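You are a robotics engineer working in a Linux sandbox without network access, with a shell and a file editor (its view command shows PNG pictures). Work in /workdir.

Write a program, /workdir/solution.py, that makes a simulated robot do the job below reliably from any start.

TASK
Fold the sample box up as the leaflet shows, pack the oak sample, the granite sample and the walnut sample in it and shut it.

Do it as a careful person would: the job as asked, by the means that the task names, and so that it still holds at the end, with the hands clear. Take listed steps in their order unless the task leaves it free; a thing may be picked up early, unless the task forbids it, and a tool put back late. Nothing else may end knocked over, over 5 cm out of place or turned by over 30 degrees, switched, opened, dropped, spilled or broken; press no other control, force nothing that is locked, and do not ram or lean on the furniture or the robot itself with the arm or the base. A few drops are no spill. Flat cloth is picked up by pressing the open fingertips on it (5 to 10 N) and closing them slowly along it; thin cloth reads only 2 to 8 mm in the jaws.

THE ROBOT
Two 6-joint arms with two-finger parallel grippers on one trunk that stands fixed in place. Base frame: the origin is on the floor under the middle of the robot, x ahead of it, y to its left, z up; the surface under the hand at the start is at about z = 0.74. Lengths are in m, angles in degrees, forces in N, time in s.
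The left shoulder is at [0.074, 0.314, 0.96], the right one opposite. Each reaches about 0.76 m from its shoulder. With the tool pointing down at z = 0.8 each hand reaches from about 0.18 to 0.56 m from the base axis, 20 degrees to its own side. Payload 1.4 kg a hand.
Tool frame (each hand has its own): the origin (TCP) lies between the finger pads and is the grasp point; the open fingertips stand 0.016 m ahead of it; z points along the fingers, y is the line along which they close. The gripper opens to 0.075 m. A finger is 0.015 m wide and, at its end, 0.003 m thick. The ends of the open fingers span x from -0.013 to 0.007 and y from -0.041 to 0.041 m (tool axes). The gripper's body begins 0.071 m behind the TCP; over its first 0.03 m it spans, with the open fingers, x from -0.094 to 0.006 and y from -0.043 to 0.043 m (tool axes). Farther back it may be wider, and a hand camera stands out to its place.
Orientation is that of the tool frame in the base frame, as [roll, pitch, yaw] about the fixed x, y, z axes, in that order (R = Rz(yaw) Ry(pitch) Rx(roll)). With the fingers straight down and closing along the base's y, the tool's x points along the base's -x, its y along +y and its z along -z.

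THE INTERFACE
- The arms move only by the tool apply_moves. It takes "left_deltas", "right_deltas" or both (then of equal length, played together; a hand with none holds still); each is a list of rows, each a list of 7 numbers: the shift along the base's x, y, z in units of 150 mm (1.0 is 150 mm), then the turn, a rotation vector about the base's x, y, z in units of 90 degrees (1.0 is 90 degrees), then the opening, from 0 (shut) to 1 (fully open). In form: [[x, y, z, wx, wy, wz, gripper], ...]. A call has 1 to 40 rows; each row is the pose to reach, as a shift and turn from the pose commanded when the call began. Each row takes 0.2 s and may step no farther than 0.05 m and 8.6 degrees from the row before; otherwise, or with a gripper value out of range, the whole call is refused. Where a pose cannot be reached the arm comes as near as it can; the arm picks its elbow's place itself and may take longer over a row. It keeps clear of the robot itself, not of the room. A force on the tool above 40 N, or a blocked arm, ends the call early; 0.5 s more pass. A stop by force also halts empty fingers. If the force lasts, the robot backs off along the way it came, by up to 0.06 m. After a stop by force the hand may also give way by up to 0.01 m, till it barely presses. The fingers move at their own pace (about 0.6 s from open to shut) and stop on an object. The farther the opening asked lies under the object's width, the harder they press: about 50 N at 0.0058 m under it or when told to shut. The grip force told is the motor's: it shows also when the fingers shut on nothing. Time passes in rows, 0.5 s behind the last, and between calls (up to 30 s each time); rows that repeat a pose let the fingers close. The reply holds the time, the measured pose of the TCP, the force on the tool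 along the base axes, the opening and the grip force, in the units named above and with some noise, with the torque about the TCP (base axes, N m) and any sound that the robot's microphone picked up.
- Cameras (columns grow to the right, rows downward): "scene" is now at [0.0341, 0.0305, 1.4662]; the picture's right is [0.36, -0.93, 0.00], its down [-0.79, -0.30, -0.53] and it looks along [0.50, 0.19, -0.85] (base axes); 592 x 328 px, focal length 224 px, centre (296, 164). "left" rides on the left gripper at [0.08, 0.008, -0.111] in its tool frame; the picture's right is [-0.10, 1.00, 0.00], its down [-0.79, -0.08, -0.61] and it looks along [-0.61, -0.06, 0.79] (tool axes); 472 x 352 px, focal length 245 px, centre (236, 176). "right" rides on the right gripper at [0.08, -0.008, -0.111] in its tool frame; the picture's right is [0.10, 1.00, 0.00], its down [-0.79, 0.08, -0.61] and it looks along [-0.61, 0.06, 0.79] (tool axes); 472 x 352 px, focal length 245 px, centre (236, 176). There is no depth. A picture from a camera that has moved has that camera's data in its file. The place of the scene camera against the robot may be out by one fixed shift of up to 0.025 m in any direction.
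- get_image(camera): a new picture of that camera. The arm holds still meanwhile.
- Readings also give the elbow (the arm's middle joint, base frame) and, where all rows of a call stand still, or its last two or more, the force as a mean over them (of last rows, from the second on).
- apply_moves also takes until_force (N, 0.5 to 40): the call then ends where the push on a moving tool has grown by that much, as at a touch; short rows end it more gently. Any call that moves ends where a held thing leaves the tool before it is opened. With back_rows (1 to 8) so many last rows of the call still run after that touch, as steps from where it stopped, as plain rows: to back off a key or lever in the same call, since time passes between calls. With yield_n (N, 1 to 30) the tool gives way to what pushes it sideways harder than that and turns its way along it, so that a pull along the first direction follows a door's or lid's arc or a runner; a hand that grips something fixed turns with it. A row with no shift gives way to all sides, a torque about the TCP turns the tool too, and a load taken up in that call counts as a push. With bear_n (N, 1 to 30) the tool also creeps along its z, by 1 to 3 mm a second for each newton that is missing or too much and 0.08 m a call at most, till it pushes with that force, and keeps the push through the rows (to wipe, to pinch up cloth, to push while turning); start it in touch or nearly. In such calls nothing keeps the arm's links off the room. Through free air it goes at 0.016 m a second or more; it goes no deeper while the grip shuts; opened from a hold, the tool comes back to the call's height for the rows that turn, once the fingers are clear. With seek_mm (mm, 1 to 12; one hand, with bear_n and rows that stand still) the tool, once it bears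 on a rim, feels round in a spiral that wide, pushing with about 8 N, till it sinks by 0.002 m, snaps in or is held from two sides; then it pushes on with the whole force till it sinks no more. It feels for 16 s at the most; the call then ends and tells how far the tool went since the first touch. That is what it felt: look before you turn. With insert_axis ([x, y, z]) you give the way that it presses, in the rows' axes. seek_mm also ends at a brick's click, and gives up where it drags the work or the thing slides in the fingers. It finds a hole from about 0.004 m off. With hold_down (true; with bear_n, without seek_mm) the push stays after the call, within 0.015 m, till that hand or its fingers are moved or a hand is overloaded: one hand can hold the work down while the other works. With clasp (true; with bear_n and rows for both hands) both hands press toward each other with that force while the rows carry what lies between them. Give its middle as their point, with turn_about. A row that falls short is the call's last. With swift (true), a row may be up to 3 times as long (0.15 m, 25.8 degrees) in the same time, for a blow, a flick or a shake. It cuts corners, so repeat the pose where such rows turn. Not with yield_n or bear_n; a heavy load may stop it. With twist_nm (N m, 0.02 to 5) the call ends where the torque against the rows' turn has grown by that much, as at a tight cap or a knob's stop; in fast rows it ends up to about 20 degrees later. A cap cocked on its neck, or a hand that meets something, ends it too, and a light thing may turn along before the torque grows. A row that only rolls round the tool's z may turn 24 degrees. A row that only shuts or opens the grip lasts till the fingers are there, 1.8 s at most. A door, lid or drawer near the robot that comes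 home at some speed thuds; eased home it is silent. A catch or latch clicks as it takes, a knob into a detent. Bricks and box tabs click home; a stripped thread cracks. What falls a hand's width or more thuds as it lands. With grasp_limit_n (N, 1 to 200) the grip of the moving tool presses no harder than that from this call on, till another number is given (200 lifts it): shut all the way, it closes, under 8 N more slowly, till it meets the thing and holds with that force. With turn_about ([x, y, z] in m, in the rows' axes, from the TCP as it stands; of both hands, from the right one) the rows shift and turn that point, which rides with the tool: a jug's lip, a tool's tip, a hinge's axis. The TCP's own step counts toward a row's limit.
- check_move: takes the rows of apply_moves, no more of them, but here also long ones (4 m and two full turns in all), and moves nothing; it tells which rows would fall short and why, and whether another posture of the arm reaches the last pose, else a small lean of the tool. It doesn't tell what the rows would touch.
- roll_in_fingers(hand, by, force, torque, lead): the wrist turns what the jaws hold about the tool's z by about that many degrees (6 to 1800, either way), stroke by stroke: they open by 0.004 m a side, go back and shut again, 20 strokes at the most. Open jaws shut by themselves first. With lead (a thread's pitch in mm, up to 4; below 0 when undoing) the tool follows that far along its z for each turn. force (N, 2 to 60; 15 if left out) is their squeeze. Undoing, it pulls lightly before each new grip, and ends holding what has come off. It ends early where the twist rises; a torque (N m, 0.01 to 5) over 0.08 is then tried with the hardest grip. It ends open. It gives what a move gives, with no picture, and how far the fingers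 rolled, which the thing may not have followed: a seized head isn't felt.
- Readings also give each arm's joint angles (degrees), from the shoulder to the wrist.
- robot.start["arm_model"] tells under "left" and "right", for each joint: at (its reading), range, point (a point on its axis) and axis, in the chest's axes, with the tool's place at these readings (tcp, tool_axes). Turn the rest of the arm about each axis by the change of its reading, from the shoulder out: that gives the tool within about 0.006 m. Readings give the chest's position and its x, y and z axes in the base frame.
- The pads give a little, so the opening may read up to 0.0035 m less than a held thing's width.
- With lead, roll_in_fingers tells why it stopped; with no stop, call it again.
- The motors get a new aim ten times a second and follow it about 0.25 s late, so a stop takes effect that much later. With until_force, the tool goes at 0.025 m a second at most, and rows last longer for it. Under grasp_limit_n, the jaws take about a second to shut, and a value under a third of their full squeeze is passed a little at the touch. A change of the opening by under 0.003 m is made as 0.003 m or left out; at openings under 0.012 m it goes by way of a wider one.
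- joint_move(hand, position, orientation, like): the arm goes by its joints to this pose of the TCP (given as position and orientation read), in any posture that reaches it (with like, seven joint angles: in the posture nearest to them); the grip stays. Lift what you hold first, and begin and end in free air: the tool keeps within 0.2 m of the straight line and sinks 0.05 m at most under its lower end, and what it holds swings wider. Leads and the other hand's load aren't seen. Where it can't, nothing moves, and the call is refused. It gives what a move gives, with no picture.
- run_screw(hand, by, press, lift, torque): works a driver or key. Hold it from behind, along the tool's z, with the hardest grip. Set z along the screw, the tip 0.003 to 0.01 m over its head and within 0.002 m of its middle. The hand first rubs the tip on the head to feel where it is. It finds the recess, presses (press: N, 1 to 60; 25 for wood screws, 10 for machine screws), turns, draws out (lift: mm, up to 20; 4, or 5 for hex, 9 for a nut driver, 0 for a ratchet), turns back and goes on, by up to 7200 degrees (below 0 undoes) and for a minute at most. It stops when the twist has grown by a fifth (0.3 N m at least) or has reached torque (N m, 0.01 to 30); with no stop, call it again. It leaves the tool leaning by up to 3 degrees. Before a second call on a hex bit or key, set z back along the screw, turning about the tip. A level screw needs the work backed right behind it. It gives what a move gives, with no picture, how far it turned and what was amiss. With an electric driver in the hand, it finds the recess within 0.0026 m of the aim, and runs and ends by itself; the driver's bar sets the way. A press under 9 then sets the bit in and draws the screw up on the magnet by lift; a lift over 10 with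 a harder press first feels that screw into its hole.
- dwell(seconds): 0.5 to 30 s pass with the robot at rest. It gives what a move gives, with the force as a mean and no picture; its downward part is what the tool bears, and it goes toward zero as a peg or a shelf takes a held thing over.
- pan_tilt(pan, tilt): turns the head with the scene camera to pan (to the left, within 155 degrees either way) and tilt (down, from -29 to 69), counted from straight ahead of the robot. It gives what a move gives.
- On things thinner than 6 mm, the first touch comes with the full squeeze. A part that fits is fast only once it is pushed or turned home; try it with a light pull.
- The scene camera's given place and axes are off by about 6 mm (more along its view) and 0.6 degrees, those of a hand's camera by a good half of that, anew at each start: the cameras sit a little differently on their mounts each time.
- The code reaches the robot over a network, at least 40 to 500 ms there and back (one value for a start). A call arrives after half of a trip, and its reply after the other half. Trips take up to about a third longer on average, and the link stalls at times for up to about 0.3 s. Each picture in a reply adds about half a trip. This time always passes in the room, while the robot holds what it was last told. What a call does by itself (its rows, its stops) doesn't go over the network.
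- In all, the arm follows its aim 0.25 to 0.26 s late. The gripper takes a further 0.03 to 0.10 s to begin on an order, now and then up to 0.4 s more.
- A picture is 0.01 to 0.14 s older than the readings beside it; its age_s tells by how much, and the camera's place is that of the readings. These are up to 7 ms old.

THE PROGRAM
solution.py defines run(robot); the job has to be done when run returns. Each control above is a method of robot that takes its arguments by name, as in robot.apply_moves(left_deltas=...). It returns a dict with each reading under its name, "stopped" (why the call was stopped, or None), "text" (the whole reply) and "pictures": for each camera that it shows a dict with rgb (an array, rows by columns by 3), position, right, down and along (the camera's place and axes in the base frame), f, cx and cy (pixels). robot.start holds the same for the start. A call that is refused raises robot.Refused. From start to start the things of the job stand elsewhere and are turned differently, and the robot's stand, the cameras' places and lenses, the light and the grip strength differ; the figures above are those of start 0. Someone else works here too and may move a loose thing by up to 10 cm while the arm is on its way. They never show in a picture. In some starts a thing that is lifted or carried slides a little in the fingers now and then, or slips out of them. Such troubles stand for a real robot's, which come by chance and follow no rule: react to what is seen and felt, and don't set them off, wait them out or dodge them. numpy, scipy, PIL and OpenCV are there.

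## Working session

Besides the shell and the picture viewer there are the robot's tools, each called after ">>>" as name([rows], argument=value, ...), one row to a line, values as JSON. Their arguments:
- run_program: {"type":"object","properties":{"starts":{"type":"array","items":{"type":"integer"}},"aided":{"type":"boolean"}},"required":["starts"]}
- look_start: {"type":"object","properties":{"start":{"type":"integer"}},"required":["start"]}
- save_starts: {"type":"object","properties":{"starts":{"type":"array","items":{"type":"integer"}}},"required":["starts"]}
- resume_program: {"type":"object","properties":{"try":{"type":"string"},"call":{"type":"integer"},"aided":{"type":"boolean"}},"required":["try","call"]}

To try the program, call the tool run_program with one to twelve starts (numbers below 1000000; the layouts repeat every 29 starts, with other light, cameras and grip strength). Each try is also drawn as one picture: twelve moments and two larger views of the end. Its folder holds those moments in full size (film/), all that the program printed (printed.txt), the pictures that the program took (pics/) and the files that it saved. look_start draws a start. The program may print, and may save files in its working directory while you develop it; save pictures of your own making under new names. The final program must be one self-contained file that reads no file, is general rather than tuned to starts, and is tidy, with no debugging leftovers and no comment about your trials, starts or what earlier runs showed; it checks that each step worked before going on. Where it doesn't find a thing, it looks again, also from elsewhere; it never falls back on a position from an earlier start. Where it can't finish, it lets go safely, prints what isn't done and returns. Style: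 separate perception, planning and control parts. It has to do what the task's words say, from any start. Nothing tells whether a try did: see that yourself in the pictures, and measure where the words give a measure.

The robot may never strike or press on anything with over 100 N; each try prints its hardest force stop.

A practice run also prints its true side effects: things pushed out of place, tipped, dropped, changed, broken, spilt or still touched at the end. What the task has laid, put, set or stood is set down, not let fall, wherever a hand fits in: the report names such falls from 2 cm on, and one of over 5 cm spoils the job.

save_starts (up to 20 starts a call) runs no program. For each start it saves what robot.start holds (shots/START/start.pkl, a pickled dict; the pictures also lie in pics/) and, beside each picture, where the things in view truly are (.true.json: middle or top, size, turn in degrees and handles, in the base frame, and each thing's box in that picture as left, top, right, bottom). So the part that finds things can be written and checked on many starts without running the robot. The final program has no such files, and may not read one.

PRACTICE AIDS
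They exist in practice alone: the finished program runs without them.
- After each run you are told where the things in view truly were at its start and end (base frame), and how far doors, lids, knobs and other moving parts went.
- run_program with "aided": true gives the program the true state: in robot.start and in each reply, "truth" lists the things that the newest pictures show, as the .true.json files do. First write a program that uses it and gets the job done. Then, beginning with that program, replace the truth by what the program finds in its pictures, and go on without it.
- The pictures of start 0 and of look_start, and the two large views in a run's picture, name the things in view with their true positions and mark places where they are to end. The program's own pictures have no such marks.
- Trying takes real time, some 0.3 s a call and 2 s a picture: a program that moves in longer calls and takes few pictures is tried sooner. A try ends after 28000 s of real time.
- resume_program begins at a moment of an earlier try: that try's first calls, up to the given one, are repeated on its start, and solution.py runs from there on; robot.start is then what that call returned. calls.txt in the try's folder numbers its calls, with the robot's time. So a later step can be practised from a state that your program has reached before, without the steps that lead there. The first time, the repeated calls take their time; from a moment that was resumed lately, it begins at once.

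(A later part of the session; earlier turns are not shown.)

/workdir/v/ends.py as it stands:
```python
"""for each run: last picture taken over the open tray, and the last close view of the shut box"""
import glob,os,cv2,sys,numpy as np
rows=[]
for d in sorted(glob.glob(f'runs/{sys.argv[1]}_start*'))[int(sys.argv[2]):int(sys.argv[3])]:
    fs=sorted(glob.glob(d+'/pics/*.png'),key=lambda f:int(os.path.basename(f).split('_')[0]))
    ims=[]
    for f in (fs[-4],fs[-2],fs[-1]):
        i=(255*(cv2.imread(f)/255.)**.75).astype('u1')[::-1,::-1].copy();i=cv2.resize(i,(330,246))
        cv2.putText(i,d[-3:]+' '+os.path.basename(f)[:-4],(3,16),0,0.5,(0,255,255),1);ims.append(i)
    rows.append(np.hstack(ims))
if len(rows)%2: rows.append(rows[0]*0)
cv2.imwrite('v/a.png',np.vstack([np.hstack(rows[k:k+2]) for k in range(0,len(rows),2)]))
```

View /workdir/v/a.png

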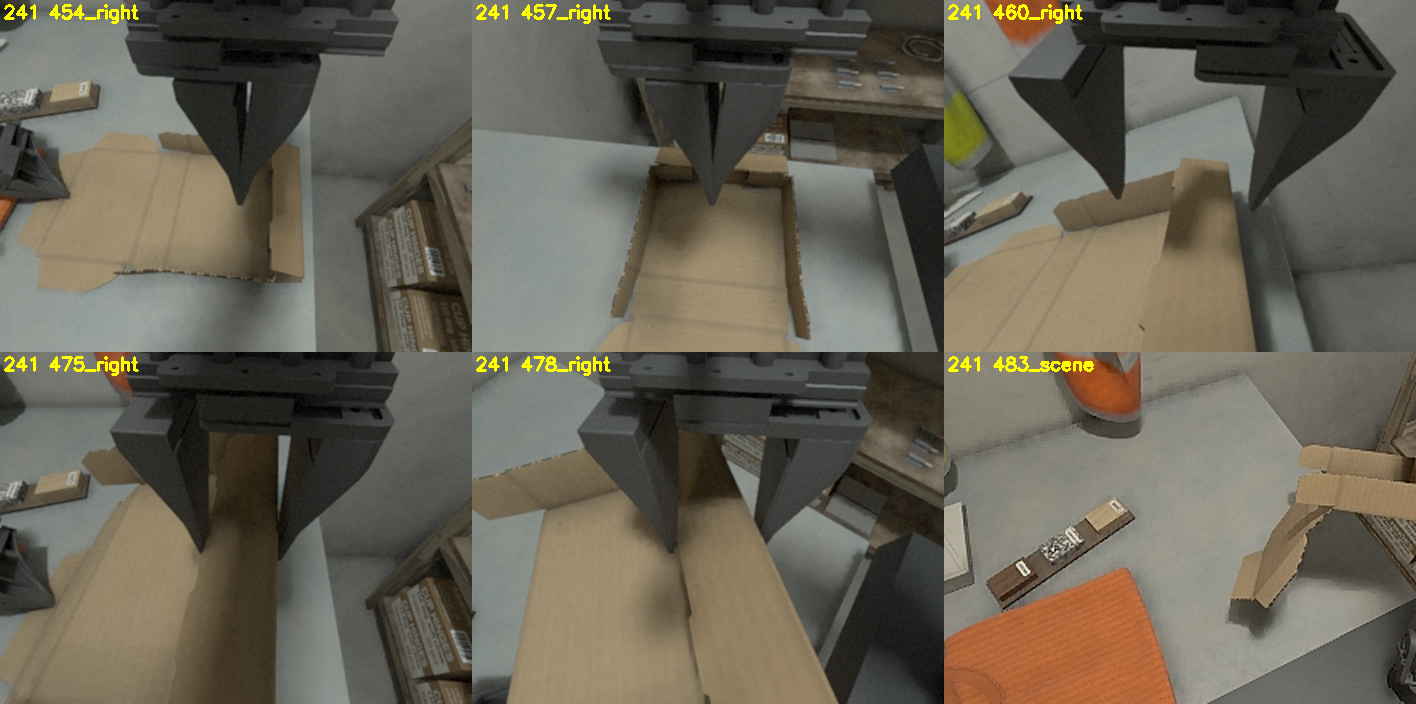

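```bash
cd /workdir && for s in 214 215 216 217 218 219 220; do echo $s $(wc -l < runs/110_start$s/calls.txt) $(tail -1 runs/110_start$s/calls.txt); done; python3 v/ends.py 113 0 7
```

```text
214 684 684 1641.5 s apply_moves
215 647 647 1449.4 s apply_moves
216 868 868 1766.9 s apply_moves
217 708 708 1390.1 s apply_moves
218 805 805 1773.6 s apply_moves
219 688 688 1368.3 s apply_moves
220 630 630 1305.4 s apply_moves
```

View /workdir/v/a.png

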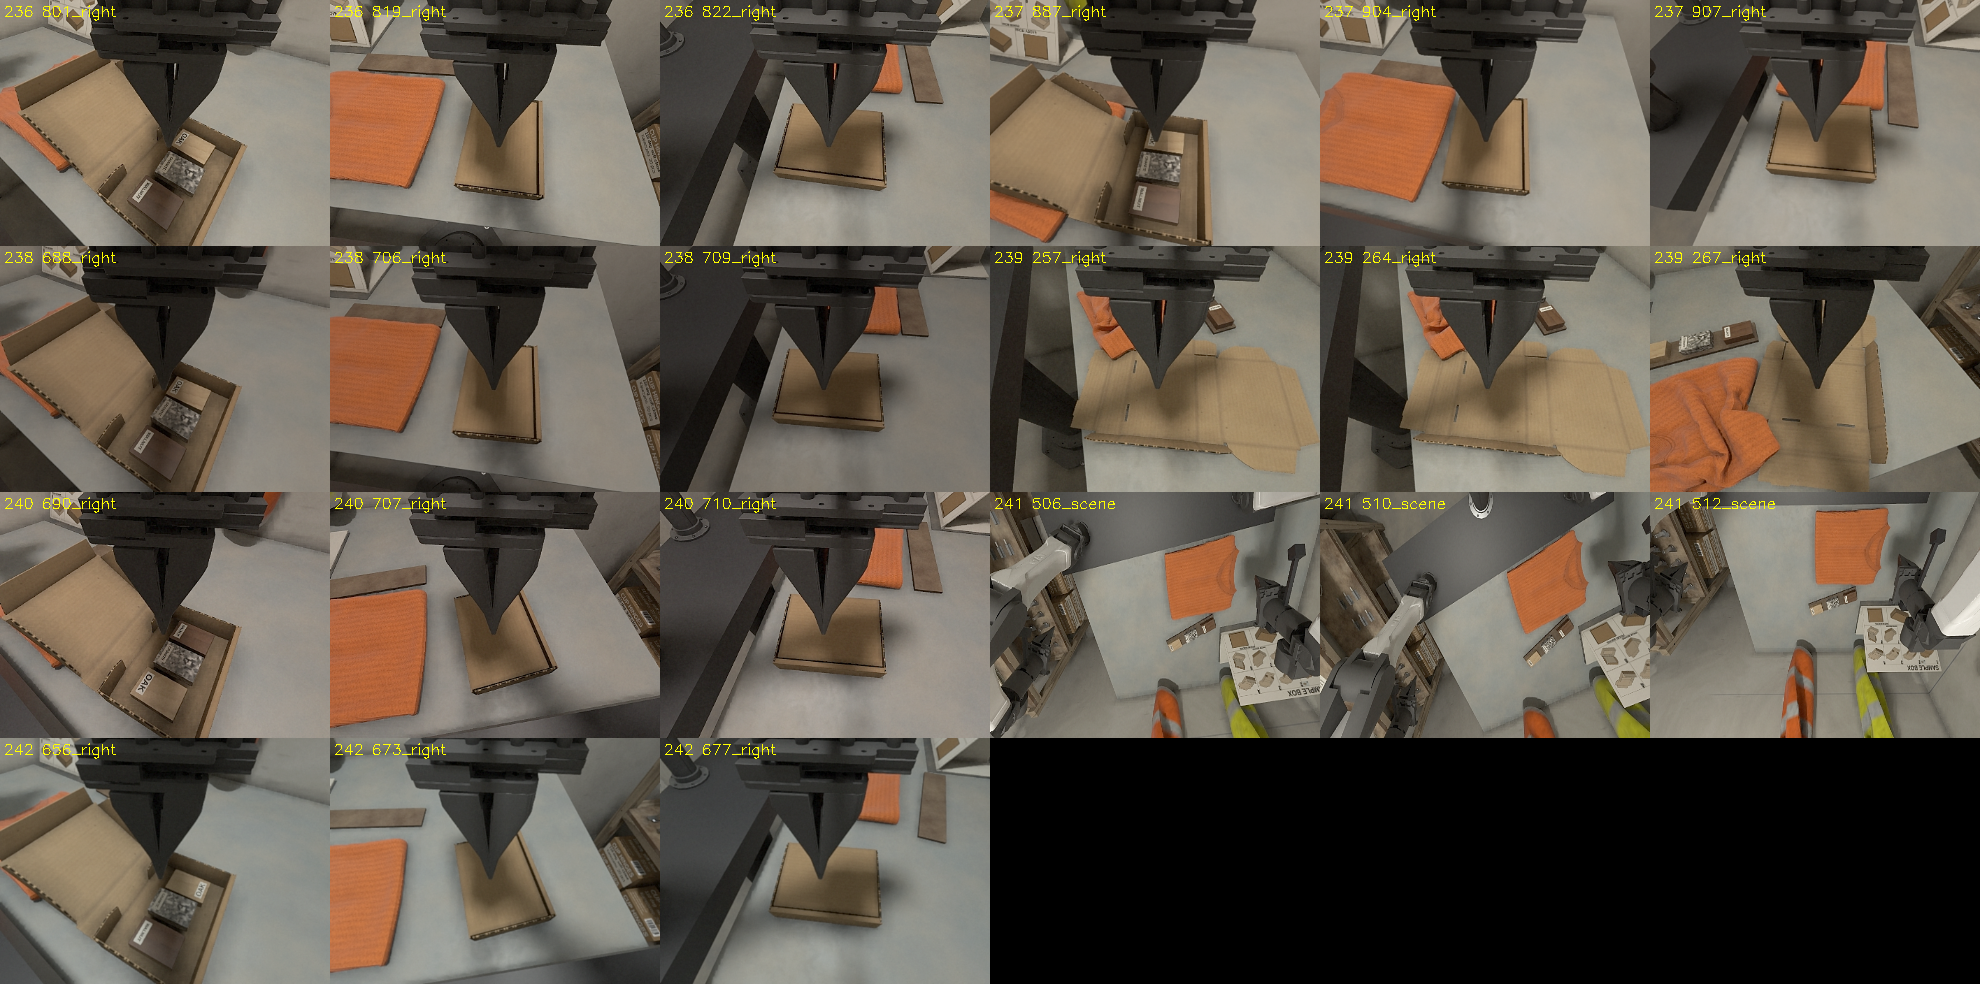

